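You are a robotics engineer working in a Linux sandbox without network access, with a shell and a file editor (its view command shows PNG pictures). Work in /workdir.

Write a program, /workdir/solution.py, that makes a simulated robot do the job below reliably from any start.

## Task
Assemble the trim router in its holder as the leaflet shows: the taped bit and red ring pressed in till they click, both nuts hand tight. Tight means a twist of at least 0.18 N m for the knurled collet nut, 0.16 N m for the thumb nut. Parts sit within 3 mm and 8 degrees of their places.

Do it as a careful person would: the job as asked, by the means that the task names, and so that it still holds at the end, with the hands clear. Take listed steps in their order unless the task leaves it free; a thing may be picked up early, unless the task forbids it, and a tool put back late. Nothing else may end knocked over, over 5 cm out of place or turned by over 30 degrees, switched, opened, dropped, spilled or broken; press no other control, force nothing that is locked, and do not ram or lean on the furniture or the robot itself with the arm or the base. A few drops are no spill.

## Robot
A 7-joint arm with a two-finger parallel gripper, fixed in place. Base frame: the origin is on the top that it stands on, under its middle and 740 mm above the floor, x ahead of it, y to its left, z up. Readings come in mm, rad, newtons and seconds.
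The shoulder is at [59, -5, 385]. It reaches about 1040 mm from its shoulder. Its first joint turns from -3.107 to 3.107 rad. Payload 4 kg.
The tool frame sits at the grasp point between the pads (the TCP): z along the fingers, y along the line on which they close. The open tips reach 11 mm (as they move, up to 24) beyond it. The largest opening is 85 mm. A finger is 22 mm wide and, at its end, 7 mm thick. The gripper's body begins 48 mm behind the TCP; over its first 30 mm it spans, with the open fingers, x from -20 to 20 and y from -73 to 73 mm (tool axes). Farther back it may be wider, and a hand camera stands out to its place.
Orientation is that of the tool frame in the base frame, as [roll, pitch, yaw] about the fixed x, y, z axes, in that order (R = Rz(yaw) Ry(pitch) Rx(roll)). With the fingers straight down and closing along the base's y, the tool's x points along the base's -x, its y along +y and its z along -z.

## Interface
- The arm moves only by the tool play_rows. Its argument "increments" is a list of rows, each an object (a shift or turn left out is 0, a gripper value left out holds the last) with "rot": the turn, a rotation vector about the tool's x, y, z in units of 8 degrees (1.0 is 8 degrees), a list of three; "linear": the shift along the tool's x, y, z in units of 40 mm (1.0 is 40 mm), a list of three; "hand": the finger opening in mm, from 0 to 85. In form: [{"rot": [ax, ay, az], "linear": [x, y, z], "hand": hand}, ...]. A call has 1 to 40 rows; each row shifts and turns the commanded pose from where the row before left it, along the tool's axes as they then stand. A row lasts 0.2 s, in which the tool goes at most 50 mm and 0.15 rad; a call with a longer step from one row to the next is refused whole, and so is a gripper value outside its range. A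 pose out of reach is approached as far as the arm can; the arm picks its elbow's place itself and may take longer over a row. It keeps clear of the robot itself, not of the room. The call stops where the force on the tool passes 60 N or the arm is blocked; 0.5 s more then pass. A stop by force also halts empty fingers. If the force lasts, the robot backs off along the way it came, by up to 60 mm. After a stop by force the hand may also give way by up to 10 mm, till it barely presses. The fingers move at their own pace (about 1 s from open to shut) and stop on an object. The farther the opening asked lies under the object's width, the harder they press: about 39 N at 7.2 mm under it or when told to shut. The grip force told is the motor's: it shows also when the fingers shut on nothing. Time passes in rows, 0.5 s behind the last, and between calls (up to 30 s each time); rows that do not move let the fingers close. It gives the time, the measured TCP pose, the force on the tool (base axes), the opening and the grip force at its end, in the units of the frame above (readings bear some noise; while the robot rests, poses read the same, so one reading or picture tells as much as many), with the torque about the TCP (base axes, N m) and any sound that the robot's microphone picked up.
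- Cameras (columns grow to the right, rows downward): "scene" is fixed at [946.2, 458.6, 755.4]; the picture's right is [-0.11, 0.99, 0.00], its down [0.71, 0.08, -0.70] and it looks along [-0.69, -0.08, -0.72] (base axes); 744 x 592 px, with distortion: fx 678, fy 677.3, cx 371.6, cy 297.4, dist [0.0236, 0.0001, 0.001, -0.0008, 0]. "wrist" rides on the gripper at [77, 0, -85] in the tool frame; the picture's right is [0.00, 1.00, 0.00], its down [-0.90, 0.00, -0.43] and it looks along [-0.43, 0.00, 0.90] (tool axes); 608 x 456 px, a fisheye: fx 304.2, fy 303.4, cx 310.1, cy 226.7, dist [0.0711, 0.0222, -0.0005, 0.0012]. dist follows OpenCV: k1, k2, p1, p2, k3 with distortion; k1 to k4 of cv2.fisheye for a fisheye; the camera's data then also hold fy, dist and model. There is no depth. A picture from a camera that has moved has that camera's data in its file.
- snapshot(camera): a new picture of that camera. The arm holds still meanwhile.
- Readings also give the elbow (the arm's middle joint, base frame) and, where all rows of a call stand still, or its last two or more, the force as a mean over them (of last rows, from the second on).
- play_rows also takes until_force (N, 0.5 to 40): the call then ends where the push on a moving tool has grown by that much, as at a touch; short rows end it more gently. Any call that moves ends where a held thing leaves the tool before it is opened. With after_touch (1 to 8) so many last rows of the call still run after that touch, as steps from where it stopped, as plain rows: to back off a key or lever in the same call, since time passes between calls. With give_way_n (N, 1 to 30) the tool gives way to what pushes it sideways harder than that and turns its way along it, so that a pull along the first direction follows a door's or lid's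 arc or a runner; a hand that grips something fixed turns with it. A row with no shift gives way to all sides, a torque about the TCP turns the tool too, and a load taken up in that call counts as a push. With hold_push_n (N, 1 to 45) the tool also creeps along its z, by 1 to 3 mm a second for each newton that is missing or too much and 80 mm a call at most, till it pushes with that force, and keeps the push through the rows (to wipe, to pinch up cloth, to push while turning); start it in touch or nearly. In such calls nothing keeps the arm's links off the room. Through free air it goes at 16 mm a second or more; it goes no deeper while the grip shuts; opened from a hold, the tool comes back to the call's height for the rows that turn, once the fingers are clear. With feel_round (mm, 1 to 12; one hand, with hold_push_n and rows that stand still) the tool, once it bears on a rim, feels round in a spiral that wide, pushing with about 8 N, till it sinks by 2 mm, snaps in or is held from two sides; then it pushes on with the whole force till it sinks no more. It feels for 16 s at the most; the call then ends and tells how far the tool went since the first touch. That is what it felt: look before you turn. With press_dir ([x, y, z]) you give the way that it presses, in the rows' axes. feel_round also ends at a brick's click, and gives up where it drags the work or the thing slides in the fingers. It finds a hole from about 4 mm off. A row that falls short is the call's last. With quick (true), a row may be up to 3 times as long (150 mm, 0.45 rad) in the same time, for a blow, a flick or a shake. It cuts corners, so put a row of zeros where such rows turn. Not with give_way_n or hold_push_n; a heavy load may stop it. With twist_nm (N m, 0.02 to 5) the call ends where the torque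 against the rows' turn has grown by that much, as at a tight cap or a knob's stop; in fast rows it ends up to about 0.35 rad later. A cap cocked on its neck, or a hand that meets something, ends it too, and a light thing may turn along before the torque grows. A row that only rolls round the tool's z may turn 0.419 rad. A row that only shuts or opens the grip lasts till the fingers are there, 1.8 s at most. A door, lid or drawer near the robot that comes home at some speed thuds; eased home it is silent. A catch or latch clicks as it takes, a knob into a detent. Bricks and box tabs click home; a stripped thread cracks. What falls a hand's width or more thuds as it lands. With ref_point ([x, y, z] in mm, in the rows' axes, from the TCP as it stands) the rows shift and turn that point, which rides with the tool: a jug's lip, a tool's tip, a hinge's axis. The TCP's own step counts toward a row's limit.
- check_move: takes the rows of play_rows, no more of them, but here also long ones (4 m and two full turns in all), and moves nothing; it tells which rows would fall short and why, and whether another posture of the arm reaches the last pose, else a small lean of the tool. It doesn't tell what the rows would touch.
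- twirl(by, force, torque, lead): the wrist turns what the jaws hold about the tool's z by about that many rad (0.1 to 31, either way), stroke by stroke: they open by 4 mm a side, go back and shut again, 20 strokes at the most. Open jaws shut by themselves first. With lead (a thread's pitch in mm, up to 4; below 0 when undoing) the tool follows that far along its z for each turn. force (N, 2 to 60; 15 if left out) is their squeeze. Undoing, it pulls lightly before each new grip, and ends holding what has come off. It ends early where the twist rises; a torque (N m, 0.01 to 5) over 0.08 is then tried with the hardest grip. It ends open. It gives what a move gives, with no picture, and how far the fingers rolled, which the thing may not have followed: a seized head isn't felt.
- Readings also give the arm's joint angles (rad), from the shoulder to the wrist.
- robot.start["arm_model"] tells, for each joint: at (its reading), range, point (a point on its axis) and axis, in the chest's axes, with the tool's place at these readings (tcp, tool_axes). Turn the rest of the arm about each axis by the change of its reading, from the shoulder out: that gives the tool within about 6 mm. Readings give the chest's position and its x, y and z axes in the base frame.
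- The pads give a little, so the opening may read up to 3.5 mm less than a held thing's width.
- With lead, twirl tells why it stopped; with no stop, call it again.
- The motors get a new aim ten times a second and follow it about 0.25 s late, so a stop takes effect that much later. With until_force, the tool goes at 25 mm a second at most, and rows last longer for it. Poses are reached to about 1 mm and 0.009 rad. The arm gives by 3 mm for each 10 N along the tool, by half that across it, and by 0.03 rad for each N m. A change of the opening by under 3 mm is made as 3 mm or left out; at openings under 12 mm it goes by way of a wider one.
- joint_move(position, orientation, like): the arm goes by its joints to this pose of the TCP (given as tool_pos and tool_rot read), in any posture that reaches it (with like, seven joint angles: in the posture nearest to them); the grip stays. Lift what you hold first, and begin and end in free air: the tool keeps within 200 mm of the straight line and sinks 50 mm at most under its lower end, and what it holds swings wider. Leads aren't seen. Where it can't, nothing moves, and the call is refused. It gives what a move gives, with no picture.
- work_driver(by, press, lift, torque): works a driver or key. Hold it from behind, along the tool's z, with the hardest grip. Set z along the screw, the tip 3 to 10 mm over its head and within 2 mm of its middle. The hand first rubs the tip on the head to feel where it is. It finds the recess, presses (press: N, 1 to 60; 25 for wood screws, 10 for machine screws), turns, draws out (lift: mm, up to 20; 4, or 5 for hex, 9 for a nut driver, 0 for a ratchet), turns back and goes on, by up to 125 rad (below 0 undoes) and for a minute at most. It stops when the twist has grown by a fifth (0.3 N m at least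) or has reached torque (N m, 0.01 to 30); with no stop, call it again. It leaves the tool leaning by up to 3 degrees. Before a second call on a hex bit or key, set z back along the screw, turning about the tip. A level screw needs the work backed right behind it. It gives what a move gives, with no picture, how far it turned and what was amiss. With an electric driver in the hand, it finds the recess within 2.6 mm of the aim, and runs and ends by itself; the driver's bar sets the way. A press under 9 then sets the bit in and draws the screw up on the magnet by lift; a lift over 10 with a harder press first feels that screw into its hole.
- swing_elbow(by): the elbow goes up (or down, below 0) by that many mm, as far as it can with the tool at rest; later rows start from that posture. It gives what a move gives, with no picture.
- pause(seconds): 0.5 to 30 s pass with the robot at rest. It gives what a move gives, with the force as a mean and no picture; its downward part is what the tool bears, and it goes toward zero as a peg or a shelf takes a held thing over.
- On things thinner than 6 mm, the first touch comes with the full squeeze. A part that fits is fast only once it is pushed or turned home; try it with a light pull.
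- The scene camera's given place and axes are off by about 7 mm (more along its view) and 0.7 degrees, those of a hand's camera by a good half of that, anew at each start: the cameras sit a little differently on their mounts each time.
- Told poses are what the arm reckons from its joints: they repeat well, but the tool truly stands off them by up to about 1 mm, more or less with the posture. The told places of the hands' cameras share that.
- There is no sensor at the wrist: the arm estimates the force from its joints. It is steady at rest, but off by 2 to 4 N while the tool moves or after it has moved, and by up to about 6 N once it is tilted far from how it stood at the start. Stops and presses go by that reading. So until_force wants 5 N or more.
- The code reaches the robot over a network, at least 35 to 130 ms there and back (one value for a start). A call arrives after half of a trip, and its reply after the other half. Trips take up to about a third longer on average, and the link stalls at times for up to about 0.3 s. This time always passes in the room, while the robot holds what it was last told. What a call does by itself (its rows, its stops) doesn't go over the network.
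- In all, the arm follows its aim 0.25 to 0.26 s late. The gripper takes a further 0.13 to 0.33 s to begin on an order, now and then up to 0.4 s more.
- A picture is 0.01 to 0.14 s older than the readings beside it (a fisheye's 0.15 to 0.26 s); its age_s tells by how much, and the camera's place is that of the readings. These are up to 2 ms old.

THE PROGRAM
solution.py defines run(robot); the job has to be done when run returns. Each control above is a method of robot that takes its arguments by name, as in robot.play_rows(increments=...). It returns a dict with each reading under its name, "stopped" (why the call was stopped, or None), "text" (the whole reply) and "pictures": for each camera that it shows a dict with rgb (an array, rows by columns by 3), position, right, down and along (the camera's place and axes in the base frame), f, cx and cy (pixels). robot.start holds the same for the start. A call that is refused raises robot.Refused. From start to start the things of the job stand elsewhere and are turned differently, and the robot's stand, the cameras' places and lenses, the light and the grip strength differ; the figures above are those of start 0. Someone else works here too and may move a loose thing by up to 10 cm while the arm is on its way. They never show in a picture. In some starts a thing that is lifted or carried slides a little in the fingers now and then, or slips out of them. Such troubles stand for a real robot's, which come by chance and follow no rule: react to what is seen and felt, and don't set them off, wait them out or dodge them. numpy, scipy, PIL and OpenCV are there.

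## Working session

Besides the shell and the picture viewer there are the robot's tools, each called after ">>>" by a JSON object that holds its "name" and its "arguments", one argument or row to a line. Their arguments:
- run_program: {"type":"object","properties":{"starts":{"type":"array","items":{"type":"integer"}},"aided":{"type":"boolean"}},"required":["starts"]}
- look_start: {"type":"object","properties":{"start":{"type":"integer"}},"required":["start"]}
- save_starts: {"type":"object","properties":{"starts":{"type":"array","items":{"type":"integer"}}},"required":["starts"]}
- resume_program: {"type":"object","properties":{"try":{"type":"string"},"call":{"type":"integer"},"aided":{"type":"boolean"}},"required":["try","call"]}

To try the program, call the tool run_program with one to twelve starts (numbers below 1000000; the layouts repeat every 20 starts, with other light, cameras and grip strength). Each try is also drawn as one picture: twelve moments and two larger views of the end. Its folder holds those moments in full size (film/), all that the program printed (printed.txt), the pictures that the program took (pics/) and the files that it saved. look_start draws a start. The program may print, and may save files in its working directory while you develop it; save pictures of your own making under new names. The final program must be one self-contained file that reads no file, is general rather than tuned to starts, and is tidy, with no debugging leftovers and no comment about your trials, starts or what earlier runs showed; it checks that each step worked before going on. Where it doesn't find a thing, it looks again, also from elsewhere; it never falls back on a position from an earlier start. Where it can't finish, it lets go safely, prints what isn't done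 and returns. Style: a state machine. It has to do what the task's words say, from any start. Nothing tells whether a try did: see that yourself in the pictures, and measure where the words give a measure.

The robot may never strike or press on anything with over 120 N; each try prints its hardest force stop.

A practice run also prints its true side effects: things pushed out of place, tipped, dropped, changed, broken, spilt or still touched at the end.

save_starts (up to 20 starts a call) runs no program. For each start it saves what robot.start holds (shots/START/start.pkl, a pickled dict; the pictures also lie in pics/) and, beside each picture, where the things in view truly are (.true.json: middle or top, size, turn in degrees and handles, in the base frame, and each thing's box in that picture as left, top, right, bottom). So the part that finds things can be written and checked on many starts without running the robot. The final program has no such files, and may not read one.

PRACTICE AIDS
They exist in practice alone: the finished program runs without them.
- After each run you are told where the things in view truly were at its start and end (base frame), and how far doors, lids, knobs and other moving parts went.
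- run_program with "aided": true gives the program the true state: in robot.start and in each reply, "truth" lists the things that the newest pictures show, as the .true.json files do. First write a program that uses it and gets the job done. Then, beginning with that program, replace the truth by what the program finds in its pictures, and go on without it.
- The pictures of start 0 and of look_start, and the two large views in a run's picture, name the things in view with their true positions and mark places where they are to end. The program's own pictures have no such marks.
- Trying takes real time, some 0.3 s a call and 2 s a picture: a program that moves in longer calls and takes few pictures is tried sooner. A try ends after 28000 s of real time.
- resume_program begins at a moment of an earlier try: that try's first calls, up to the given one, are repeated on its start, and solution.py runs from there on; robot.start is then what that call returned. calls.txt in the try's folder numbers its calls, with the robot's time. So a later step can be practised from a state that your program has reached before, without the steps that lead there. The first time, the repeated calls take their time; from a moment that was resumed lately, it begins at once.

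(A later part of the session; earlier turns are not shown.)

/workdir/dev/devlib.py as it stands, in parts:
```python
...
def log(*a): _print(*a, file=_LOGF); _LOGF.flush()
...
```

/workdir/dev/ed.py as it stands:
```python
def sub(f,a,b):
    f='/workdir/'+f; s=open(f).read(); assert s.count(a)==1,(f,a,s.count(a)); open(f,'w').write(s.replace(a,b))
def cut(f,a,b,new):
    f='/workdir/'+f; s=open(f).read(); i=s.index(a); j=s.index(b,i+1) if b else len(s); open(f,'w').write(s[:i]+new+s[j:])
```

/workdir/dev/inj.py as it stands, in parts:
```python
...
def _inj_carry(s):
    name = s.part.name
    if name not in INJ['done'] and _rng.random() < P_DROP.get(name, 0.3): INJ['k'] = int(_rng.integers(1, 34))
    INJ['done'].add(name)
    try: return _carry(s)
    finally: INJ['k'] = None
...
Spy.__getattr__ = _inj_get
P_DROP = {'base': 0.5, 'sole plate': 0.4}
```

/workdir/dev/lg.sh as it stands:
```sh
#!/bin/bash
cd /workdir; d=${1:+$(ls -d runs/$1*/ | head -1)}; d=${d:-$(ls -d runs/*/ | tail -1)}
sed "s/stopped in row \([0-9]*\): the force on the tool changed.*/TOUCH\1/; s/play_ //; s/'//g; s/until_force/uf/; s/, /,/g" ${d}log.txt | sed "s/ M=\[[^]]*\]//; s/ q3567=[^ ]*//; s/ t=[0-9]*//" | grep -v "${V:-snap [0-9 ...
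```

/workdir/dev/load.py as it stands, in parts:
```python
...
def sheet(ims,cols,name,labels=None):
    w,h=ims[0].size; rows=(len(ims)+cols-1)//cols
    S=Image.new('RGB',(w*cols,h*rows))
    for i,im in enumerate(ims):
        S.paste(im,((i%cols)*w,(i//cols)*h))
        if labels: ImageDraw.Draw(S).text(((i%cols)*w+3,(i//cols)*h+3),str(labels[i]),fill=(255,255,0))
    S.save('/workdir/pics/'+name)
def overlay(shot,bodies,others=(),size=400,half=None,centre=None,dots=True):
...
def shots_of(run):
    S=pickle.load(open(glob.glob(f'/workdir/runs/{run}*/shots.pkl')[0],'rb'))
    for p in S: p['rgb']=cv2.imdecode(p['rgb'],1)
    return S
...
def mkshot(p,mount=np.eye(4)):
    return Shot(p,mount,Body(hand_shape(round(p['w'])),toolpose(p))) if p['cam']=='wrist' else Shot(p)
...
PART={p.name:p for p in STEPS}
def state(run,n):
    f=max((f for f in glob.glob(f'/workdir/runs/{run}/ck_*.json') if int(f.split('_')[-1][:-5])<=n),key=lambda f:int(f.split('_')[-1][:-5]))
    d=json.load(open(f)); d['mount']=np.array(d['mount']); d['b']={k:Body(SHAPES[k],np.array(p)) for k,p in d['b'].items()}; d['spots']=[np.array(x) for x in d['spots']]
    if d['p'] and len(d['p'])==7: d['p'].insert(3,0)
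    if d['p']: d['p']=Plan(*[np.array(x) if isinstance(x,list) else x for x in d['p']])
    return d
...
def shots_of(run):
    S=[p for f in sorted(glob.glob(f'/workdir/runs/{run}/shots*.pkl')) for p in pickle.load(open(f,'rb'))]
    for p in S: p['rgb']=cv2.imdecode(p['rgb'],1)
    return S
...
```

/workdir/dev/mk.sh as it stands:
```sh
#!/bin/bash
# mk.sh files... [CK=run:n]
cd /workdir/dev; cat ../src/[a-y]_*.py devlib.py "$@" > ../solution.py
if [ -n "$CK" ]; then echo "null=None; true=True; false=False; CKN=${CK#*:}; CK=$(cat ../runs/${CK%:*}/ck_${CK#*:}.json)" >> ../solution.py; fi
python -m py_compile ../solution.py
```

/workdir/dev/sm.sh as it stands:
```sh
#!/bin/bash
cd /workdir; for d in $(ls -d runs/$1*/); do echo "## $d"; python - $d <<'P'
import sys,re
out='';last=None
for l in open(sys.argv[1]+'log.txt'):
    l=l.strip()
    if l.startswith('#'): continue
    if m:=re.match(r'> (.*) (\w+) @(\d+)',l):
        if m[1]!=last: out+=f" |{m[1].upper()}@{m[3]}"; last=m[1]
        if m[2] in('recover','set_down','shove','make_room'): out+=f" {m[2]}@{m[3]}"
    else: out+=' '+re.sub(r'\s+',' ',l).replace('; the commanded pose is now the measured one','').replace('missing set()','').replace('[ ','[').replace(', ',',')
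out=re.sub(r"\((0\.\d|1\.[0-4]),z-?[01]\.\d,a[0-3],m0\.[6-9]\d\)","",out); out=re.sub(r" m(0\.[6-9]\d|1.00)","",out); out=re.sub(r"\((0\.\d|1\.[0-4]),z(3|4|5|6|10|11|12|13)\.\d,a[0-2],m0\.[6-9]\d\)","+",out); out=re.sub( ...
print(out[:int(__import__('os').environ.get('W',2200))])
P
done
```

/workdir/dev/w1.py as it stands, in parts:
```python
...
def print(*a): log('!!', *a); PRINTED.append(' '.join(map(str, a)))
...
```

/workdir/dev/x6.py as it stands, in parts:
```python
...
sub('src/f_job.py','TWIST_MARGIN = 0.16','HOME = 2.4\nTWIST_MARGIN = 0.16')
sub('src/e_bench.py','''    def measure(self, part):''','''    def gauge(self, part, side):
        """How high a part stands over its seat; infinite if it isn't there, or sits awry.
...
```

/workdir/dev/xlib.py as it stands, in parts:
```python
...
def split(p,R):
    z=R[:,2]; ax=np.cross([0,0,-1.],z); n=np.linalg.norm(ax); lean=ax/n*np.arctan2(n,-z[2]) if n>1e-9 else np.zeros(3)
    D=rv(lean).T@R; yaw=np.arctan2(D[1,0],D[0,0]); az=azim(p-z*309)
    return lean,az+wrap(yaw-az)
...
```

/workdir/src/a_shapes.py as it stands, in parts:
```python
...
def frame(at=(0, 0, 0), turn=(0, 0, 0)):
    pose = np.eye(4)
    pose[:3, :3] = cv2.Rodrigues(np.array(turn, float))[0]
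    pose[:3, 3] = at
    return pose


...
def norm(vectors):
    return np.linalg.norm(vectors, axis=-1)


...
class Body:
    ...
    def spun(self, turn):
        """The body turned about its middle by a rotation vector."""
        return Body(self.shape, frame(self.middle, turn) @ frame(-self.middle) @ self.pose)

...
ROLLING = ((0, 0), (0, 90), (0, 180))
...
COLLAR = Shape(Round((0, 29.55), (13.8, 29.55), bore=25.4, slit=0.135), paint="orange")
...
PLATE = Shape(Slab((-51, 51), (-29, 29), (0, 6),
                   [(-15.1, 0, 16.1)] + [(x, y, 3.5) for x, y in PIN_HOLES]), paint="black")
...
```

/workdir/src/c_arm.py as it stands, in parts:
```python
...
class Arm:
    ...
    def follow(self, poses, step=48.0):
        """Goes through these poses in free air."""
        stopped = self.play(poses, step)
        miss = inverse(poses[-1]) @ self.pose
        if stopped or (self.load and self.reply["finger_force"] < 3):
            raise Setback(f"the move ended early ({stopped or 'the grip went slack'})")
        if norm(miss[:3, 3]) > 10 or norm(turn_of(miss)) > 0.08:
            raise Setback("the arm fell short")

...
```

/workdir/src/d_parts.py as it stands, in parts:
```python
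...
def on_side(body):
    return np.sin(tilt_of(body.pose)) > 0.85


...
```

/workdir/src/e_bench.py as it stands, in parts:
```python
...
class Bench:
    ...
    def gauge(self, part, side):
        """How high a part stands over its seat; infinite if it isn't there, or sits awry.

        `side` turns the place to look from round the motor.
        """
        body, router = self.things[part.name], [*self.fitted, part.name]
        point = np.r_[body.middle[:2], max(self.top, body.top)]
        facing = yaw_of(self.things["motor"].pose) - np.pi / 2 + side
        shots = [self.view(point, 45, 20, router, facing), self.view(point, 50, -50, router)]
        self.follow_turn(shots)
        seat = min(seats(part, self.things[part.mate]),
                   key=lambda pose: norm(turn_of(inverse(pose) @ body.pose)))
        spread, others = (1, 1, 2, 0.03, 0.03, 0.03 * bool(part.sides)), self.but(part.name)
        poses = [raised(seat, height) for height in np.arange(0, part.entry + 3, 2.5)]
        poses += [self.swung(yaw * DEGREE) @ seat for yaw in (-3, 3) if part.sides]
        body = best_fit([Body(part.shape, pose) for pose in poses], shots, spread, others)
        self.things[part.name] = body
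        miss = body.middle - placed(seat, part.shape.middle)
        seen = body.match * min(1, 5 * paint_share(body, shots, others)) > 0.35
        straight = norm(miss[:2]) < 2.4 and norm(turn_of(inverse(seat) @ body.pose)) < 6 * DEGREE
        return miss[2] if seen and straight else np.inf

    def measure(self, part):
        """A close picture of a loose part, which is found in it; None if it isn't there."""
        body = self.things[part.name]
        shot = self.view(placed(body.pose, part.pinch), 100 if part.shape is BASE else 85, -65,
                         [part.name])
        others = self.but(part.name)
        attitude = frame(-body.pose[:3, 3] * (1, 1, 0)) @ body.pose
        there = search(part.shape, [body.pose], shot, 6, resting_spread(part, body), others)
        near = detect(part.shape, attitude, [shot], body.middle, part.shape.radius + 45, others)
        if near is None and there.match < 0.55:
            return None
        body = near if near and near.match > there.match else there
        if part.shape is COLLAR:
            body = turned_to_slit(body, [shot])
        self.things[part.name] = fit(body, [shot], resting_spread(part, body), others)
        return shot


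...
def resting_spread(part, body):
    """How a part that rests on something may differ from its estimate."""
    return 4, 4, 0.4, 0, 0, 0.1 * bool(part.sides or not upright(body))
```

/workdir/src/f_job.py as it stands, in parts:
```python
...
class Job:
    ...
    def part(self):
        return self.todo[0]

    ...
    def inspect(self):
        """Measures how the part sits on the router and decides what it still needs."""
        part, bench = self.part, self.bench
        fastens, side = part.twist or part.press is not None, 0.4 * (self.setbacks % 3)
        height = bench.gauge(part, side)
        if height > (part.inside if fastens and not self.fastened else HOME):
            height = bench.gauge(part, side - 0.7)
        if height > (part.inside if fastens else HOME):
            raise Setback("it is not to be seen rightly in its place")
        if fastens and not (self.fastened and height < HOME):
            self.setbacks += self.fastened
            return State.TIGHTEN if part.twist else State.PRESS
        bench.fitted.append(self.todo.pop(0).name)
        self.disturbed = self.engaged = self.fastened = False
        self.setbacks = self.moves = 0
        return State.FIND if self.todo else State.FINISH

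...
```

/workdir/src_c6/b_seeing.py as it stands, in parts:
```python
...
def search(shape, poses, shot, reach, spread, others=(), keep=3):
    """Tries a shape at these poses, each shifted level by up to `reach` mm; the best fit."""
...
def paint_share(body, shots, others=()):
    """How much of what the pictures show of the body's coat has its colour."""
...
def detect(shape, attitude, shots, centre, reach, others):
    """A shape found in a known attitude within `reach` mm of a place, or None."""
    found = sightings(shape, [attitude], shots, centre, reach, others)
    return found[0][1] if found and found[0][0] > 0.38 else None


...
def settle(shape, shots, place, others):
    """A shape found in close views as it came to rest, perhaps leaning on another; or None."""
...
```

```bash
cd /workdir/dev; cat > k7.py <<'E'
exec(open('load.py').read())
run='034_start68'; S=shots_of(run); ims=[]
L=[l.split() for l in open(f'/workdir/runs/{run}/log.txt') if l.startswith('> collet nut')]
finds=[int(l[-1][1:]) for l in L if l[3]=='find']; picks=[int(l[-1][1:]) for l in L if l[3]=='pick']
print(finds,picks)
for f in finds[2:7]:
    n=min(p for p in picks if p>f); st0=state(run,f); st=state(run,n); b0=st0['b'].get('collet nut'); b=st['b']['collet nut']
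    P=[p for p in S if f<p['n']<=n]
    t=[t for t in P[-1]['truth'] if t['name']=='knurled collet nut']
    print(f,'prior axis',b0 and b0.pose[:3,2],'found',b.pose[:3,2],b.middle,t and (t[0]['centre'],t[0]['yaw'],t[0]['tilt']),'goal axis',st['p'].goal[:3,2])
    if on_side(b) and len(ims)<8: ims+=[overlay(mkshot(p,st['mount']),[b],size=300,half=26) for p in P[-4:]]+[overlay(mkshot(p,st['mount']),[b],size=300,half=26,dots=False) for p in P[-4:]]
sheet(ims,4,'a.png')
E
python k7.py
```

```text
[45, 60, 95, 128, 162, 197, 230, 263, 294, 330, 365, 400, 434, 461, 498, 533, 568, 601, 635, 670, 695, 720, 755] [47, 75, 108, 141, 176, 210, 243, 276, 309, 345, 380, 415, 449, 477, 513, 548, 583, 620, 652, 683, 710, 735, 768]
95 prior axis [ 0.98 -0.2   0.  ] found [-0.98  0.19  0.  ] [ -66.3  -469.62   12.96] ([-66.0, -470.0, 13.0], -101.0, 90) goal axis [ 0. -0.  1.]
128 prior axis [ 0. -0.  1.] found [ 0.  0. -1.] [ -65.45 -470.12    9.45] [] goal axis [ 0.9  -0.43  0.  ]
162 prior axis [ 0.9  -0.43  0.  ] found [-0.9   0.43  0.  ] [ -65.69 -469.87   13.04] ([-65.0, -470.0, 13.0], -116.0, 90) goal axis [-0. -0.  1.]
197 prior axis [-0. -0.  1.] found [-0. -0. -1.] [ -66.1  -470.12    9.1 ] ([-66.0, -470.0, 9.0], 23.0, 180) goal axis [ 0.94 -0.33  0.  ]
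230 prior axis [ 0.94 -0.33  0.  ] found [-0.94  0.33  0.  ] [ -65.85 -470.34   12.87] ([-65.0, -471.0, 13.0], -109.0, 90) goal axis [ 0. -0.  1.]
```

View /workdir/pics/a.png

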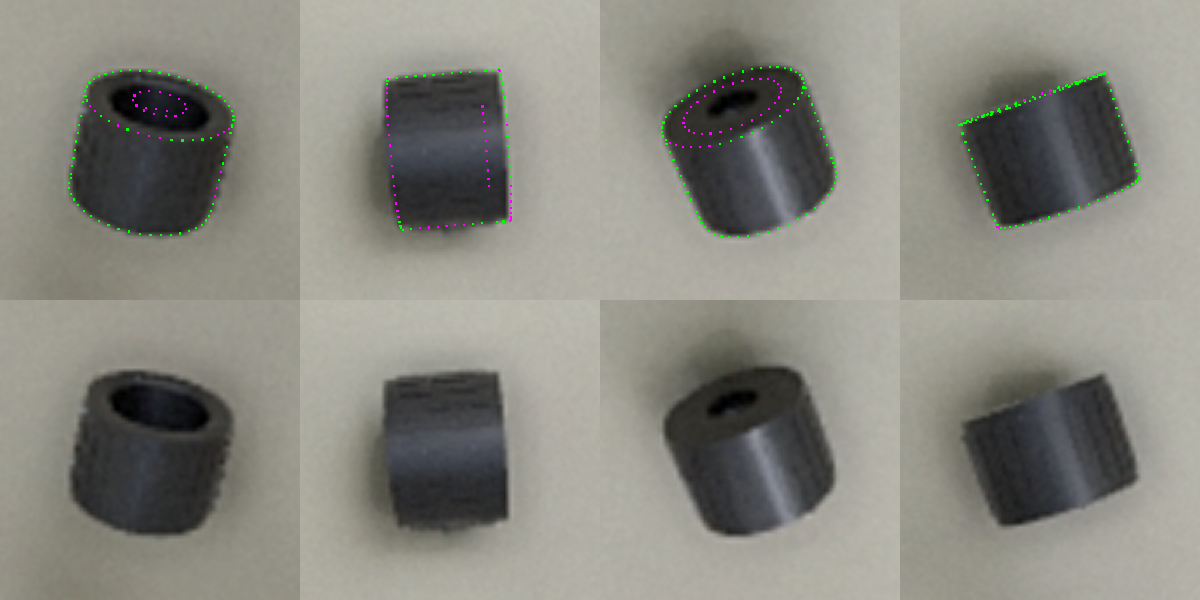

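```bash
cd /workdir/dev; cat > k8.py <<'E'
exec(open('load.py').read())
run='034_start68'; S=shots_of(run); part=PART['collet nut']
for f,n in ((95,108),(162,176),(230,243),(294,309),(365,380)):
    st0=state(run,f); b0=st0['b']['collet nut']; ob=[x for k,x in st0['b'].items() if k!='collet nut']
    P=[mkshot(p,st0['mount']) for p in S if f<p['n']<=n]
    body=settle(part.shape,P[:3],b0.middle,ob); shot=P[-1]
    attitude = frame(-body.pose[:3, 3] * (1, 1, 0)) @ body.pose
    there = search(part.shape, [body.pose], shot, 6, resting_spread(part, body), ob)
    near = detect(part.shape, attitude, [shot], body.middle, part.shape.radius + 45, ob)
    a=b0.pose[:3,2]; print(f,len(P),'settle %.2f'%(body.pose[:3,2]@a),'there %.2f m%.2f'%(there.pose[:3,2]@a,there.match),'near %.2f m%.2f'%(near.pose[:3,2]@a,near.match))
E
python k8.py
```

```text
95 4 settle 1.00 there 1.00 m0.84 near -1.00 m0.86
162 4 settle 1.00 there 1.00 m0.86 near -1.00 m0.89
230 4 settle 1.00 there 1.00 m0.84 near -1.00 m0.86
294 4 settle 1.00 there 1.00 m0.56 near -1.00 m0.91
365 4 settle 1.00 there 1.00 m0.55 near -1.00 m0.92
```

```bash
cd /workdir/dev; cat > y1.py <<'E'
from ed import *
sub('src/e_bench.py','''        body = near if near and near.match > there.match else there
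        if part.shape is COLLAR:
''','''        body = near if near and near.match > there.match else there
        if part.shape.rests is ROLLING and body.pose[:3, 2] @ there.pose[:3, 2] < 0:
            body = body.spun(Z * np.pi)  # One picture does not tell a lying nut's ends apart.
        if part.shape is COLLAR:
''')
sub('src/e_bench.py','norm(miss[:2]) < 2.4 and','norm(miss[:2]) < 2.8 and')
sub('dev/inj.py',"P_DROP = {'base': 0.5, 'sole plate': 0.4}","P_DROP = {'base': 0.6, 'sole plate': 0.4, 'collet': 0.6, 'collet nut': 0.6, 'thumb nut': 0.7, 'bit': 0.6}")
sub('dev/inj.py',"_rng.integers(1, 34)","_rng.integers(1, 22)")
E
python y1.py; awk 'length>100' ../src/*.py; ./mk.sh w1.py inj.py
```

```text
(no output)
```

>>> {"name": "run_program", "arguments": {
  "starts": [63,67,69,73,76,79],
  "aided": true
}}

```text
start 63: the program ran to its end; ended at 1832 s after 751 calls; force stops 0; side effects: none; picture: runs/035_start63/film.png
truly, at the start (base frame, mm): brass collet middle [315.0, 200.0, 12.0], turned 0.0 degrees; depth collar middle [257.0, 350.0, 7.0], turned 98.0 degrees; trimmer base middle [432.0, 359.0, 59.0], turned -62.0 degrees; sole plate middle [574.0, 520.0, 19.0], turned 20.0 degrees; edge fence middle [430.0, 710.0, 7.0], turned -59.0 degrees; knurled collet nut middle [241.0, 512.0, 9.0], turned -42.0 degrees; taped groove bit middle [453.0, 454.0, 6.0], turned -163.0 degrees; insert ring middle [658.0, 551.0, 19.0], turned 20.0 degrees; thumb nut middle [476.0, 561.0, 8.0], turned -42.0 degrees; trimmer motor middle [343.0, 463.0, 84.0], turned 45.0 degrees; shank block middle [286.0, 251.0, 9.0], turned 45.0 degrees; ribbed rest middle [602.0, 530.0, 8.0], turned 20.0 degrees
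truly, at the end (base frame, mm): depth collar middle [343.0, 463.0, 88.0], turned 41.0 degrees; trimmer base middle [355.0, 473.0, 154.0], turned 41.0 degrees; sole plate middle [355.0, 474.0, 184.0], turned 41.0 degrees; edge fence middle [384.0, 498.0, 194.0], turned 41.0 degrees; knurled collet nut middle [343.0, 463.0, 161.0], turned 33.0 degrees; taped groove bit middle [343.0, 463.0, 167.0], turned -29.0 degrees; insert ring middle [344.0, 464.0, 184.0], turned -94.0 degrees; thumb nut middle [384.0, 499.0, 209.0], turned -71.0 degrees; trimmer motor middle [343.0, 463.0, 84.0], turned 43.0 degrees; ribbed rest middle [602.0, 530.0, 8.0], turned 20.0 degrees; shank block middle [286.0, 251.0, 9.0], turned 45.0 degrees
The router is assembled.

start 67: the program ran to its end; ended at 1291 s after 557 calls; force stops 0; side effects: none; picture: runs/035_start67/film.png
truly, at the start (base frame, mm): brass collet middle [289.0, -598.0, 12.0], turned 7.0 degrees; depth collar middle [277.0, -448.0, 7.0], turned 140.0 degrees; trimmer base middle [240.0, -242.0, 59.0], turned -138.0 degrees; sole plate middle [495.0, -555.0, 19.0], turned -36.0 degrees; edge fence middle [632.0, -425.0, 7.0], turned 100.0 degrees; knurled collet nut middle [486.0, -423.0, 9.0], turned -91.0 degrees; taped groove bit middle [168.0, -424.0, 6.0], turned -70.0 degrees; insert ring middle [568.0, -608.0, 19.0], turned -36.0 degrees; thumb nut middle [458.0, -672.0, 8.0], turned 94.0 degrees; shank block middle [145.0, -322.0, 9.0], turned -45.0 degrees; trimmer motor middle [357.0, -378.0, 84.0], turned -45.0 degrees
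truly, at the end (base frame, mm): depth collar middle [357.0, -378.0, 88.0], turned -46.0 degrees; trimmer base middle [367.0, -390.0, 154.0], turned -47.0 degrees; sole plate middle [368.0, -390.0, 184.0], turned -47.0 degrees; edge fence middle [393.0, -418.0, 194.0], turned -47.0 degrees; knurled collet nut middle [357.0, -378.0, 161.0], turned -114.0 degrees; taped groove bit middle [357.0, -378.0, 167.0], turned 154.0 degrees; insert ring middle [357.0, -379.0, 184.0], turned -46.0 degrees; thumb nut middle [394.0, -418.0, 209.0], turned 105.0 degrees; trimmer motor middle [357.0, -378.0, 84.0], turned -46.0 degrees; ribbed rest middle [520.0, -573.0, 8.0], turned -36.0 degrees; shank block middle [145.0, -322.0, 9.0], turned -45.0 degrees; leaflet middle [325.0, -13.0, 133.0], turned -43.0 degrees
The router is assembled.

start 69: the program ran to its end; ended at 1685 s after 710 calls; force stops 0; side effects: none; picture: runs/035_start69/film.png
truly, at the start (base frame, mm): brass collet middle [199.0, 189.0, 12.0], turned 113.0 degrees; depth collar middle [448.0, 331.0, 7.0], turned -40.0 degrees; trimmer base middle [238.0, 546.0, 59.0], turned -11.0 degrees; sole plate middle [428.0, 430.0, 19.0], turned 48.0 degrees; edge fence middle [424.0, 703.0, 7.0], turned -93.0 degrees; knurled collet nut middle [113.0, 346.0, 9.0], turned -133.0 degrees; taped groove bit middle [192.0, 337.0, 6.0], turned -72.0 degrees; insert ring middle [488.0, 497.0, 19.0], turned 48.0 degrees; thumb nut middle [526.0, 374.0, 8.0], turned -1.0 degrees; leaflet middle [-98.0, 367.0, 133.0], turned 45.0 degrees; trimmer motor middle [272.0, 392.0, 84.0], turned 45.0 degrees; shank block middle [172.0, 199.0, 9.0], turned 61.0 degrees
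truly, at the end (base frame, mm): depth collar middle [272.0, 393.0, 88.0], turned 41.0 degrees; trimmer base middle [284.0, 403.0, 154.0], turned 43.0 degrees; sole plate middle [284.0, 404.0, 184.0], turned 43.0 degrees; edge fence middle [312.0, 429.0, 194.0], turned -138.0 degrees; taped groove bit middle [272.0, 392.0, 168.0], turned -34.0 degrees; insert ring middle [273.0, 393.0, 184.0], turned 74.0 degrees; thumb nut middle [312.0, 429.0, 208.0], turned -12.0 degrees; trimmer motor middle [272.0, 392.0, 84.0], turned 43.0 degrees; ribbed rest middle [448.0, 452.0, 8.0], turned 48.0 degrees; shank block middle [172.0, 199.0, 9.0], turned 61.0 degrees; leaflet middle [-98.0, 367.0, 133.0], turned 45.0 degrees
The router is assembled.

start 73: the program ran to its end; ended at 1116 s after 505 calls; force stops 0; side effects: none; picture: runs/035_start73/film.png
truly, at the start (base frame, mm): brass collet middle [346.0, -512.0, 12.0], turned -10.0 degrees; depth collar middle [300.0, -264.0, 7.0], turned 3.0 degrees; trimmer base middle [557.0, -488.0, 59.0], turned 123.0 degrees; sole plate middle [375.0, -652.0, 19.0], turned -45.0 degrees; edge fence middle [545.0, -619.0, 7.0], turned -151.0 degrees; knurled collet nut middle [219.0, -533.0, 9.0], turned -47.0 degrees; taped groove bit middle [293.0, -495.0, 6.0], turned -164.0 degrees; insert ring middle [439.0, -715.0, 19.0], turned -45.0 degrees; thumb nut middle [287.0, -387.0, 8.0], turned 11.0 degrees; trimmer motor middle [392.0, -414.0, 84.0], turned -45.0 degrees; shank block middle [180.0, -357.0, 9.0], turned -45.0 degrees; ribbed rest middle [397.0, -673.0, 8.0], turned -45.0 degrees; leaflet middle [344.0, -56.0, 133.0], turned -46.0 degrees
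truly, at the end (base frame, mm): depth collar middle [392.0, -413.0, 88.0], turned -46.0 degrees; trimmer base middle [403.0, -424.0, 154.0], turned -46.0 degrees; sole plate middle [467.0, -513.0, 3.0], turned 102.0 degrees; edge fence middle [429.0, -451.0, 188.0], turned 134.0 degrees; knurled collet nut middle [392.0, -413.0, 161.0], turned -37.0 degrees; taped groove bit middle [392.0, -413.0, 168.0], turned -150.0 degrees; insert ring middle [392.0, -413.0, 185.0], turned -85.0 degrees; thumb nut middle [287.0, -387.0, 8.0], turned 11.0 degrees; trimmer motor middle [392.0, -413.0, 84.0], turned -45.0 degrees; ribbed rest middle [420.0, -652.0, 8.0], turned -33.0 degrees; shank block middle [180.0, -357.0, 9.0], turned -45.0 degrees
Not done: fence, thumb nut

start 76: the program ran to its end; ended at 1304 s after 539 calls; force stops 0; side effects: none; picture: runs/035_start76/film.png
truly, at the start (base frame, mm): brass collet middle [298.0, -417.0, 12.0], turned -54.0 degrees; depth collar middle [212.0, -391.0, 7.0], turned -149.0 degrees; trimmer base middle [444.0, -336.0, 59.0], turned -142.0 degrees; sole plate middle [304.0, -516.0, 19.0], turned -49.0 degrees; edge fence middle [610.0, -412.0, 7.0], turned -54.0 degrees; knurled collet nut middle [222.0, -111.0, 9.0], turned -73.0 degrees; taped groove bit middle [197.0, -202.0, 6.0], turned -88.0 degrees; insert ring middle [363.0, -584.0, 19.0], turned -49.0 degrees; thumb nut middle [135.0, -350.0, 8.0], turned 166.0 degrees; trimmer motor middle [322.0, -272.0, 84.0], turned -45.0 degrees; shank block middle [110.0, -216.0, 9.0], turned -45.0 degrees; ribbed rest middle [323.0, -539.0, 8.0], turned -49.0 degrees; leaflet middle [352.0, 40.0, 133.0], turned -45.0 degrees
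truly, at the end (base frame, mm): depth collar middle [321.0, -272.0, 88.0], turned -47.0 degrees; trimmer base middle [332.0, -284.0, 154.0], turned -47.0 degrees; sole plate middle [333.0, -284.0, 184.0], turned -47.0 degrees; edge fence middle [359.0, -312.0, 194.0], turned -47.0 degrees; knurled collet nut middle [322.0, -272.0, 161.0], turned 96.0 degrees; taped groove bit middle [322.0, -272.0, 167.0], turned -93.0 degrees; insert ring middle [322.0, -273.0, 184.0], turned -33.0 degrees; thumb nut middle [359.0, -312.0, 209.0], turned 169.0 degrees; trimmer motor middle [322.0, -272.0, 84.0], turned -47.0 degrees; leaflet middle [352.0, 40.0, 133.0], turned -45.0 degrees; shank block middle [109.0, -215.0, 9.0], turned -45.0 degrees; ribbed rest middle [323.0, -540.0, 8.0], turned -49.0 degrees
The router is assembled.

start 79: the program ran to its end; ended at 1579 s after 631 calls; force stops 0; side effects: none; picture: runs/035_start79/film.png
truly, at the start (base frame, mm): brass collet middle [254.0, -195.0, 12.0], turned -139.0 degrees; depth collar middle [270.0, -228.0, 7.0], turned 134.0 degrees; trimmer base middle [534.0, -310.0, 59.0], turned 42.0 degrees; sole plate middle [347.0, -547.0, 19.0], turned -41.0 degrees; edge fence middle [420.0, -431.0, 7.0], turned 161.0 degrees; knurled collet nut middle [46.0, -207.0, 9.0], turned -147.0 degrees; taped groove bit middle [252.0, -376.0, 6.0], turned -110.0 degrees; insert ring middle [415.0, -606.0, 19.0], turned -41.0 degrees; thumb nut middle [241.0, -309.0, 8.0], turned -93.0 degrees; leaflet middle [379.0, 7.0, 133.0], turned -42.0 degrees
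truly, at the end (base frame, mm): depth collar middle [357.0, -307.0, 88.0], turned -46.0 degrees; trimmer base middle [368.0, -319.0, 154.0], turned -47.0 degrees; sole plate middle [368.0, -320.0, 184.0], turned -47.0 degrees; edge fence middle [394.0, -347.0, 194.0], turned 133.0 degrees; knurled collet nut middle [357.0, -308.0, 161.0], turned -92.0 degrees; taped groove bit middle [357.0, -308.0, 167.0], turned -137.0 degrees; insert ring middle [358.0, -308.0, 184.0], turned -29.0 degrees; thumb nut middle [394.0, -348.0, 209.0], turned 3.0 degrees; trimmer motor middle [357.0, -308.0, 84.0], turned -47.0 degrees; leaflet middle [379.0, 7.0, 133.0], turned -42.0 degrees; shank block middle [145.0, -251.0, 9.0], turned -45.0 degrees; ribbed rest middle [370.0, -567.0, 8.0], turned -41.0 degrees
The router is assembled.
```

```bash
cd /workdir/dev; W=2600 ./sm.sh 035 | sed 's/the move ended early/early/g; s/it is not to be seen rightly in its place/NOTRIGHT/g; s/stopped in row [0-9]*: the held thing left the tool/SLIP/g; s/!! [a-z ]*: \(tight at 0.3. N m\|clicked\)/OK/g'
```

```text
## runs/035_start63/
 |COLLET@0 T[[348.0,461.0,168.0] y68 t82] !! collet,carry: early (INJ z221) recover@33 (0.8,z18.8,a2,m0.27) T[[348.0,461.0,168.0] y68 t82] !! collet,inspect: NOTRIGHT recover@43 t90/82 z160 ERR2 l54 set_down@64 |COLLET NUT@105 T[[208.0,502.0,13.0] y55 t90] !! collet nut,carry: early (INJ z213) recover@117 (0.8,z-1.5,a1,m0.22) T[[197.0,487.0,13.0] y55 t90] !! collet nut,inspect: NOTRIGHT recover@127 m0.56 t90/90 l0 set_down@155 T[[332.0,576.0,13.0] y-156 t90] !! collet nut,set_down: early (SLIP) recover@156 t90/90 l0 T[[286.0,641.0,13.0] y-151 t90] !! collet nut,pick: it has moved recover@175 t90/90 l0 set_down@204 t90/90 r5 l36 set_down@228 + OK |BIT@296 m0.54 l0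 set_down@306 m0.57 T[[345.0,590.0,6.0] y101 t84] !! bit,carry: early (SLIP) recover@331 m0.57 r4 + OK |COLLAR@403 |BASE@428 T[[460.0,303.0,29.0] y38 t90] !! base,carry: early (INJ z132) recover@440 t90/90 l36 set_down@467 |SOLE PLATE@515 l8 set_down@525 T[[442.0,362.0,3.0] y52 t0] !! sole plate,carry: early (INJ z211) recover@549 |RING@587 l20 set_down@597 OK |FENCE@652 l20 set_down@662 |THUMB NUT@698 + OK |@750 !! The router is assembled.
## runs/035_start67/
 |COLLET@0 T[[323.0,-501.0,6.0] y37 t90] !! collet,carry: early (INJ z175) recover@35 t90/90 l54 set_down@64 |COLLET NUT@106 + OK |BIT@155 T[[181.0,-436.0,6.0] y-71 t84] !! bit,carry: early (INJ z74) recover@169 m0.42 ERR4 = grip 56 shift [0.11 -0.04 -0.5 ] pitch 1.0 m 0.93 true [-0.3 -1.5 -1.3] t 5 0 + OK |COLLAR@241 T[[274.0,-450.0,7.0] y140 t0] !! collar,carry: early (INJ z242) recover@253 = grip 74 shift [0.42 0.27 0.93] pitch -2.4 m 0.22 true [-8.8 -0.4 -2.2] t 4 0 T[[351.0,-385.0,221.0] y-42 t4] !! collar,carry: it has shifted in the fingers recover@280 set_down@280 |BASE@316 |SOLE PLATE@341 |RING@366 l14 set_down@376 OK |FENCE@431 T[[542.0,-405.0,7.0] y-40 t180] !! fence,carry: early (INJ z60) recover@443 t0/180 |THUMB NUT@482 l14 set_down@492 + OK |@556 !! The router is assembled.
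## runs/035_start69/
 |COLLET@0 r2 l14 set_down@32 |COLLET NUT@70 T[[52.0,367.0,13.0] y-136 t90] !! collet nut,carry: early (INJ z214) recover@83 (0.6,z2.5,a0,m0.28) T[[-4.0,312.0,12.0] y-135 t90] !! collet nut,inspect: NOTRIGHT recover@92 t90/90 r2 l0 set_down@121 T[[-4.0,312.0,122.0] y-135 t90] !! collet nut,set_down: the arm fell short recover@122 set_down@122 t90/90 r4 l36 T[[349.0,476.0,13.0] y96 t90] !! collet nut,pick: early (SLIP) recover@147 t90/90 r5 l36 set_down@176 T[[362.0,611.0,13.0] y-38 t90] !! collet nut,pick: early (SLIP) recover@207 t90/90 l0 set_down@232 t90/90 l0 set_down@254 t90/90 l36 set_down@280 + OK |BIT@347 m0.57 r2 l20 set_down@358 m0.54 (0.7,z11.6,a1,m0.55) OK (0.8,z2.3,a1,m0.71) |COLLAR@430 T[[449.0,333.0,7.0] y-42 t0] !! collar,pick: early (SLIP) recover@440 |BASE@480 = grip 124 shift [-0.63 -0.14 6.29] pitch -1.7 m 0.53 true [-0.1 -0.5 5.4] t 2 0 |SOLE PLATE@505 T[[404.0,463.0,13.0] y59 t16] !! sole plate,carry: early (SLIP) recover@517 r0 l28 shove@534 r2 |RING@576 OK |FENCE@617 l26 set_down@627 |THUMB NUT@663 T[[310.0,431.0,215.0] y23 t0] !! thumb nut,carry: early (INJ z259) recover@676 + OK |@709 !! The router is assembled.
## runs/035_start73/
 |COLLET@0 T[[347.0,-514.0,12.0] y-27 t0] !! collet,carry: early (INJ z176) recover@33 |COLLET NUT@71 + OK |BIT@120 l0 set_down@130 + OK |COLLAR@195 = grip 55 shift [0.08 -0.42 6.51] pitch 1.9 m 0.34 true [5.6 0.3 1.3] t 0 0 T[[300.0,-270.0,41.0] y5 t0] !! collar,carry: it has shifted in the fingers recover@206 set_down@206 |BASE@243 l0 set_down@253 |SOLE PLATE@290 l0 set_down@300 T[[400.0,-422.0,202.0] y-46 t20] !! sole plate,carry: early (INJ z253) recover@324 (2.3,z0.4,a3,m0.39) |RING@333 T[[536.0,-619.0,17.0] y-92 t0] !! ring,find: it was not in its place recover@335 l14 set_down@358 T[[393.0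,-414.0,185.0] y-87 t0] !! ring,carry: early (INJ z257) recover@382 (1.4,z0.1,a0,m0.53) !! ring: no click at 56 N |FENCE@414 l14 set_down@424 CALLS 16 (1.7,z6.8,a4,m0.39) T[[429.0,-451.0,188.0] y134 t0] !! fence,inspect: NOTRIGHT recover@477 make_room@486 T[[429.0,-451.0,188.0] y134 t0] !! fence,make_room: the fingers can't get at it recover@486 make_room@495 T[[429.0,-451.0,188.0] y134 t0] !! fence,make_room: the fingers can't get at it recover@495 make_room@504 T[[429.0,-451.0,188.0] y134 t0] !! fence,make_room: the fingers can't get at it !! Not done: fence,thumb nut
## runs/035_start76/
 |COLLET@0 |COLLET NUT@46 l14 set_down@56 T[[343.0,-387.0,13.0] y175 t90] !! collet nut,carry: early (INJ z200) recover@80 t90/90 l36 set_down@106 + OK |BIT@175 l8 set_down@185 m0.55 + OK |COLLAR@251 T[[154.0,-289.0,7.0] y-151 t0] !! collar,carry: early (INJ z228) recover@263 |BASE@301 |SOLE PLATE@326 T[[318.0,-485.0,13.0] y-41 t21] !! sole plate,carry: early (INJ z72) recover@338 t22/21 r0 l0 shove@354 t17/17 l17 set_down@380 |RING@416 (0.4,z2.4,a1,m0.87) OK |FENCE@460 |THUMB NUT@485 + OK |@538 !! The router is assembled.
## runs/035_start79/
 |COLLET@0 r3 |COLLET NUT@49 l8 set_down@59 (0.3,z2.8,a0,m0.78) OK |BIT@124 l0 set_down@135 T[[307.0,-434.0,6.0] y99 t84] !! bit,find: things round it were moved recover@165 m0.53 (1.2,z14.1,a1,m0.69) OK |COLLAR@233 = grip 62 shift [1.43 0.63 5.02] pitch -2.6 m 0.44 true [4.1 -0.6 0.7] t 0 0 = grip 63 shift [1.04 0.68 0.78] pitch -3.7 m 0.37 true [4.2 -0. -4.4] t 0 0 T[[354.0,-311.0,156.0] y-47 t0] !! collar,carry: it has shifted in the fingers recover@249 set_down@250 |BASE@288 T[[470.0,-425.0,34.0] y-17 t82] !! base,carry: early (INJ z144) recover@301 m0.45 t86/82 l36 T[[470.0,-425.0,34.0] y-17 t82] !! base,pick: it has moved recover@326 m0.42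 t86/82 l36 T[[470.0,-425.0,34.0] y-17 t82] !! base,pick: it has moved recover@344 m0.42 t86/82 l36 set_down@369 |SOLE PLATE@423 |RING@449 (0.7,z2.0,a1,m0.89) OK |FENCE@491 = grip 124 shift [-0.27 -0.33 3.04] pitch 0.1 m 0.83 true [-0.8 0.1 3. ] t 0 1 |THUMB NUT@515 T[[214.0,-249.0,8.0] y-57 t0] !! thumb nut,carry: early (the grip went slack) recover@532 (0.5,z-0.4,a0,m0.21) T[[214.0,-249.0,8.0] y-57 t0] !! thumb nut,inspect: NOTRIGHT recover@541 + OK |@612 !! The router is assembled.
```

```bash
cd /workdir/dev; cat > k9.py <<'E'
import glob,re,collections
ok=collections.defaultdict(list); bad=collections.defaultdict(list)
for d in sorted(glob.glob('/workdir/runs/02[5-9]_*')+glob.glob('/workdir/runs/03[0-9]_*')):
    try: L=[l.strip() for l in open(d+'/log.txt') if not l.startswith('  #')]
    except FileNotFoundError: continue
    for i,l in enumerate(L):
        if (m:=re.match(r'> (.*) inspect',l)) and i+2<len(L) and (r:=re.match(r'\(([\d.]+),z([-\d.]+),a(\d+),m([\d.]+)\)',L[i+1])):
            (ok if L[i+2].startswith('>') else bad)[m[1]].append((float(r[4]),float(r[1]),float(r[2]),d[-11:]))
for k in ok:
    print(k,len(ok[k]),'OK low:',' '.join(f'{m:.2f}/{x}/{z}' for m,x,z,d in sorted(ok[k])[:6]),'| max lat',sorted(x for m,x,z,d in ok[k])[-3:],'| BAD:',' '.join(f'{m:.2f}/{x}/{z}' for m,x,z,d in sorted(bad[k])[::-1][:8]))
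E
python k9.py
cat > k10.py <<'E'
exec(open('load.py').read())
run='035_start73'; S=shots_of(run); st=state(run,333); b=st['b']['sole plate']
P=[p for p in S if 324<p['n']<=333]; print([(p['n'],[(t['centre'],t['tilt']) for t in p['truth'] if t['name']=='sole plate']) for p in P])
sheet([overlay(mkshot(p,st['mount']),[b],[x for k,x in st['b'].items() if k!='sole plate'],size=300,half=80) for p in P],4,'a.png')
for p in P: print(paint_share(b,[mkshot(p,st['mount'])],[x for k,x in st['b'].items() if k!='sole plate']))
E
python k10.py
```

```text
collet 44 OK low: 0.53/0.6/1.6 0.65/0.4/-0.5 0.69/0.2/0.1 0.73/0.4/-0.2 0.73/0.5/-0.1 0.74/0.5/-0.4 | max lat [0.7, 0.7, 0.8] | BAD: 0.27/0.8/18.8
collet nut 129 OK low: 0.69/0.3/0.1 0.70/0.3/-0.8 0.70/0.4/3.4 0.71/0.1/-0.2 0.71/0.3/-1.0 0.72/0.1/0.2 | max lat [0.4, 0.4, 0.4] | BAD: 0.28/0.6/2.5 0.22/0.8/-1.5
bit 87 OK low: 0.53/0.4/0.5 0.54/0.8/1.6 0.55/0.3/0.9 0.55/0.7/11.6 0.58/0.7/10.9 0.60/0.0/-0.5 | max lat [1.4, 1.4, 1.4] | BAD: 
collar 43 OK low: 0.69/0.5/-0.2 0.70/0.2/0.2 0.70/0.3/-1.0 0.74/0.3/0.3 0.74/0.4/-0.2 0.77/0.4/-0.4 | max lat [0.5, 0.5, 0.5] | BAD: 0.71/0.2/2.2
base 42 OK low: 0.58/0.7/-0.2 0.63/0.7/-0.0 0.63/0.9/-0.4 0.64/0.5/-0.5 0.64/0.6/-0.0 0.66/0.3/-0.3 | max lat [0.9, 0.9, 1.0] | BAD: 
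sole plate 42 OK low: 0.39/2.3/0.4 0.44/0.5/-1.8 0.65/0.3/-0.3 0.65/0.5/0.1 0.66/0.5/-0.5 0.67/0.4/0.0 | max lat [0.6, 0.8, 2.3] | BAD: 
ring 82 OK low: 0.53/1.4/0.1 0.74/0.3/4.1 0.83/0.1/2.3 0.84/0.5/2.1 0.84/0.7/1.5 0.85/0.2/1.9 | max lat [1.3, 1.3, 1.4] | BAD: 
fence 40 OK low: 0.74/0.7/0.3 0.74/0.9/0.4 0.76/0.2/0.5 0.76/0.4/0.3 0.78/0.4/0.3 0.80/0.2/-0.3 | max lat [0.9, 1.0, 1.3] | BAD: 0.76/2.4/-0.1 0.39/1.7/6.8 0.17/0.4/0.5
thumb nut 117 OK low: 0.72/0.6/-0.2 0.76/0.2/5.7 0.76/0.6/-1.1 0.76/0.6/5.9 0.76/1.0/-0.3 0.77/0.4/0.2 | max lat [1.5, 1.7, 2.3] | BAD: 0.21/0.5/-0.4
[(327, [([400.0, -422.0, 202.0], 20)]), (329, [([400.0, -422.0, 202.0], 20)]), (331, [([400.0, -422.0, 202.0], 20)]), (333, [([400.0, -422.0, 202.0], 20)])]
0.5808534
0.46791604
0.37714276
0.501688
```

View /workdir/pics/a.png

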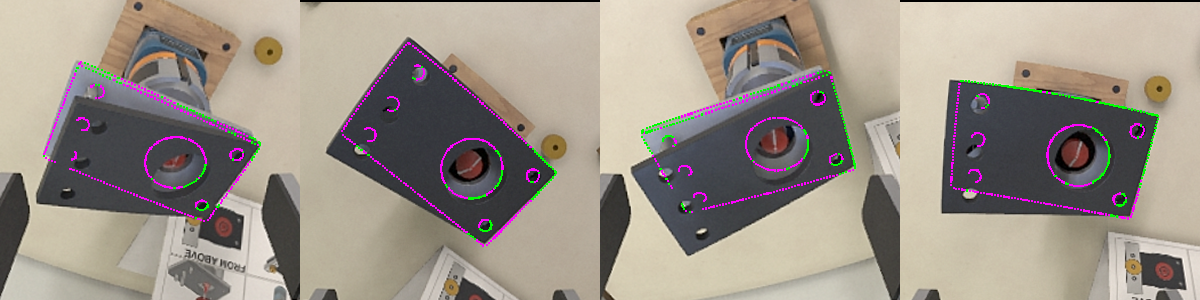

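```bash
cd /workdir/dev; grep -l "(0.5,z-1.8,a[0-9],m0.44)" ../runs/*/log.txt | while read f; do echo $f; grep -v "^  #" $f | grep -B8 -A1 "(0.5,z-1.8,a[0-9],m0.44)" | cut -c1-150; done; V="snap" ./lg.sh 035_start69 | sed -n '/> collet nut set_down @121/,/> collet nut find/p' | cut -c1-260 | head -12;  V="snap" ./lg.sh 035_start69 | grep -B4 "set_down @121" | head -5
```

```text
../runs/028_start45/log.txt
> sole plate find @317
m0.86
> sole plate pick @319
> sole plate carry @327
T[[397.0, -429.0, 3.0] y-92 t0]
!! sole plate, carry: the move ended early (INJ z253)
> sole plate recover @330
> sole plate inspect @330
(0.5,z-1.8,a5,m0.44)
> ring find @335
> collet nut set_down @121
  #122 {n: 23} p=[0.3,307.5,137.6] F=[-1.0,1.9,0.1] w=24.4/37.9  {out of reach,approached as far as the arm can: "row 3 (row 3: the arm would meet the robots body; short by 21.0 mm and 0.0 rad)"}
T[[-4.0,312.0,122.0] y-135 t90]
!! collet nut,set_down: the arm fell short
> collet nut recover @122
> collet nut set_down @122
  #123 {n: 21} p=[354.0,467.9,52.7] F=[1.4,1.5,-0.4] w=24.4/38.0  
  #124 {uf: 6.0,n: 4} p=[354.0,468.3,41.9] F=[0.9,1.3,1.5] w=24.4/38.0  
  #125 {uf: 6.0,n: 10} p=[353.5,469.4,28.5] F=[-0.1,1.5,-0.2] w=24.4/37.8 TOUCH10
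  #126 {n: 1,hand: 39.6} p=[353.5,469.4,28.4] F=[0.2,1.7,-0.7] w=40.0/0.0  
  #127 {n: 3} p=[353.7,469.0,62.7] F=[1.0,1.3,0.2] w=40.0/0.0  
> collet nut find @127
  #118 {uf: 6.0,n: 7} p=[0.4,306.6,31.5] F=[0.1,2.5,0.2] w=39.5/0.0  
  #119 {uf: 6.0,n: 2} p=[0.4,306.7,28.4] F=[0.4,2.6,1.2] w=39.5/0.1  
  #120 {n: 1,hand: 16.6} p=[0.4,306.7,28.4] F=[0.4,2.6,1.2] w=24.4/37.7  
  #121 {n: 3} p=[0.5,307.2,63.2] F=[0.6,2.3,-1.0] w=24.4/37.6  
> collet nut set_down @121
```

```bash
cd /workdir/dev; cat > y2.py <<'E'
from ed import *
sub('src/e_bench.py','''        seen = body.match * min(1, 5 * paint_share(body, shots, others)) > 0.35
''','''        least = 0.56 if part.shape is PLATE else 0.48  # The bare base has the plate's outline.
        seen = body.match * min(1, 5 * paint_share(body, shots, others)) > least
''')
E
python y2.py; awk 'length>100' ../src/*.py; ./mk.sh w1.py inj.py
```

```text
(no output)
```

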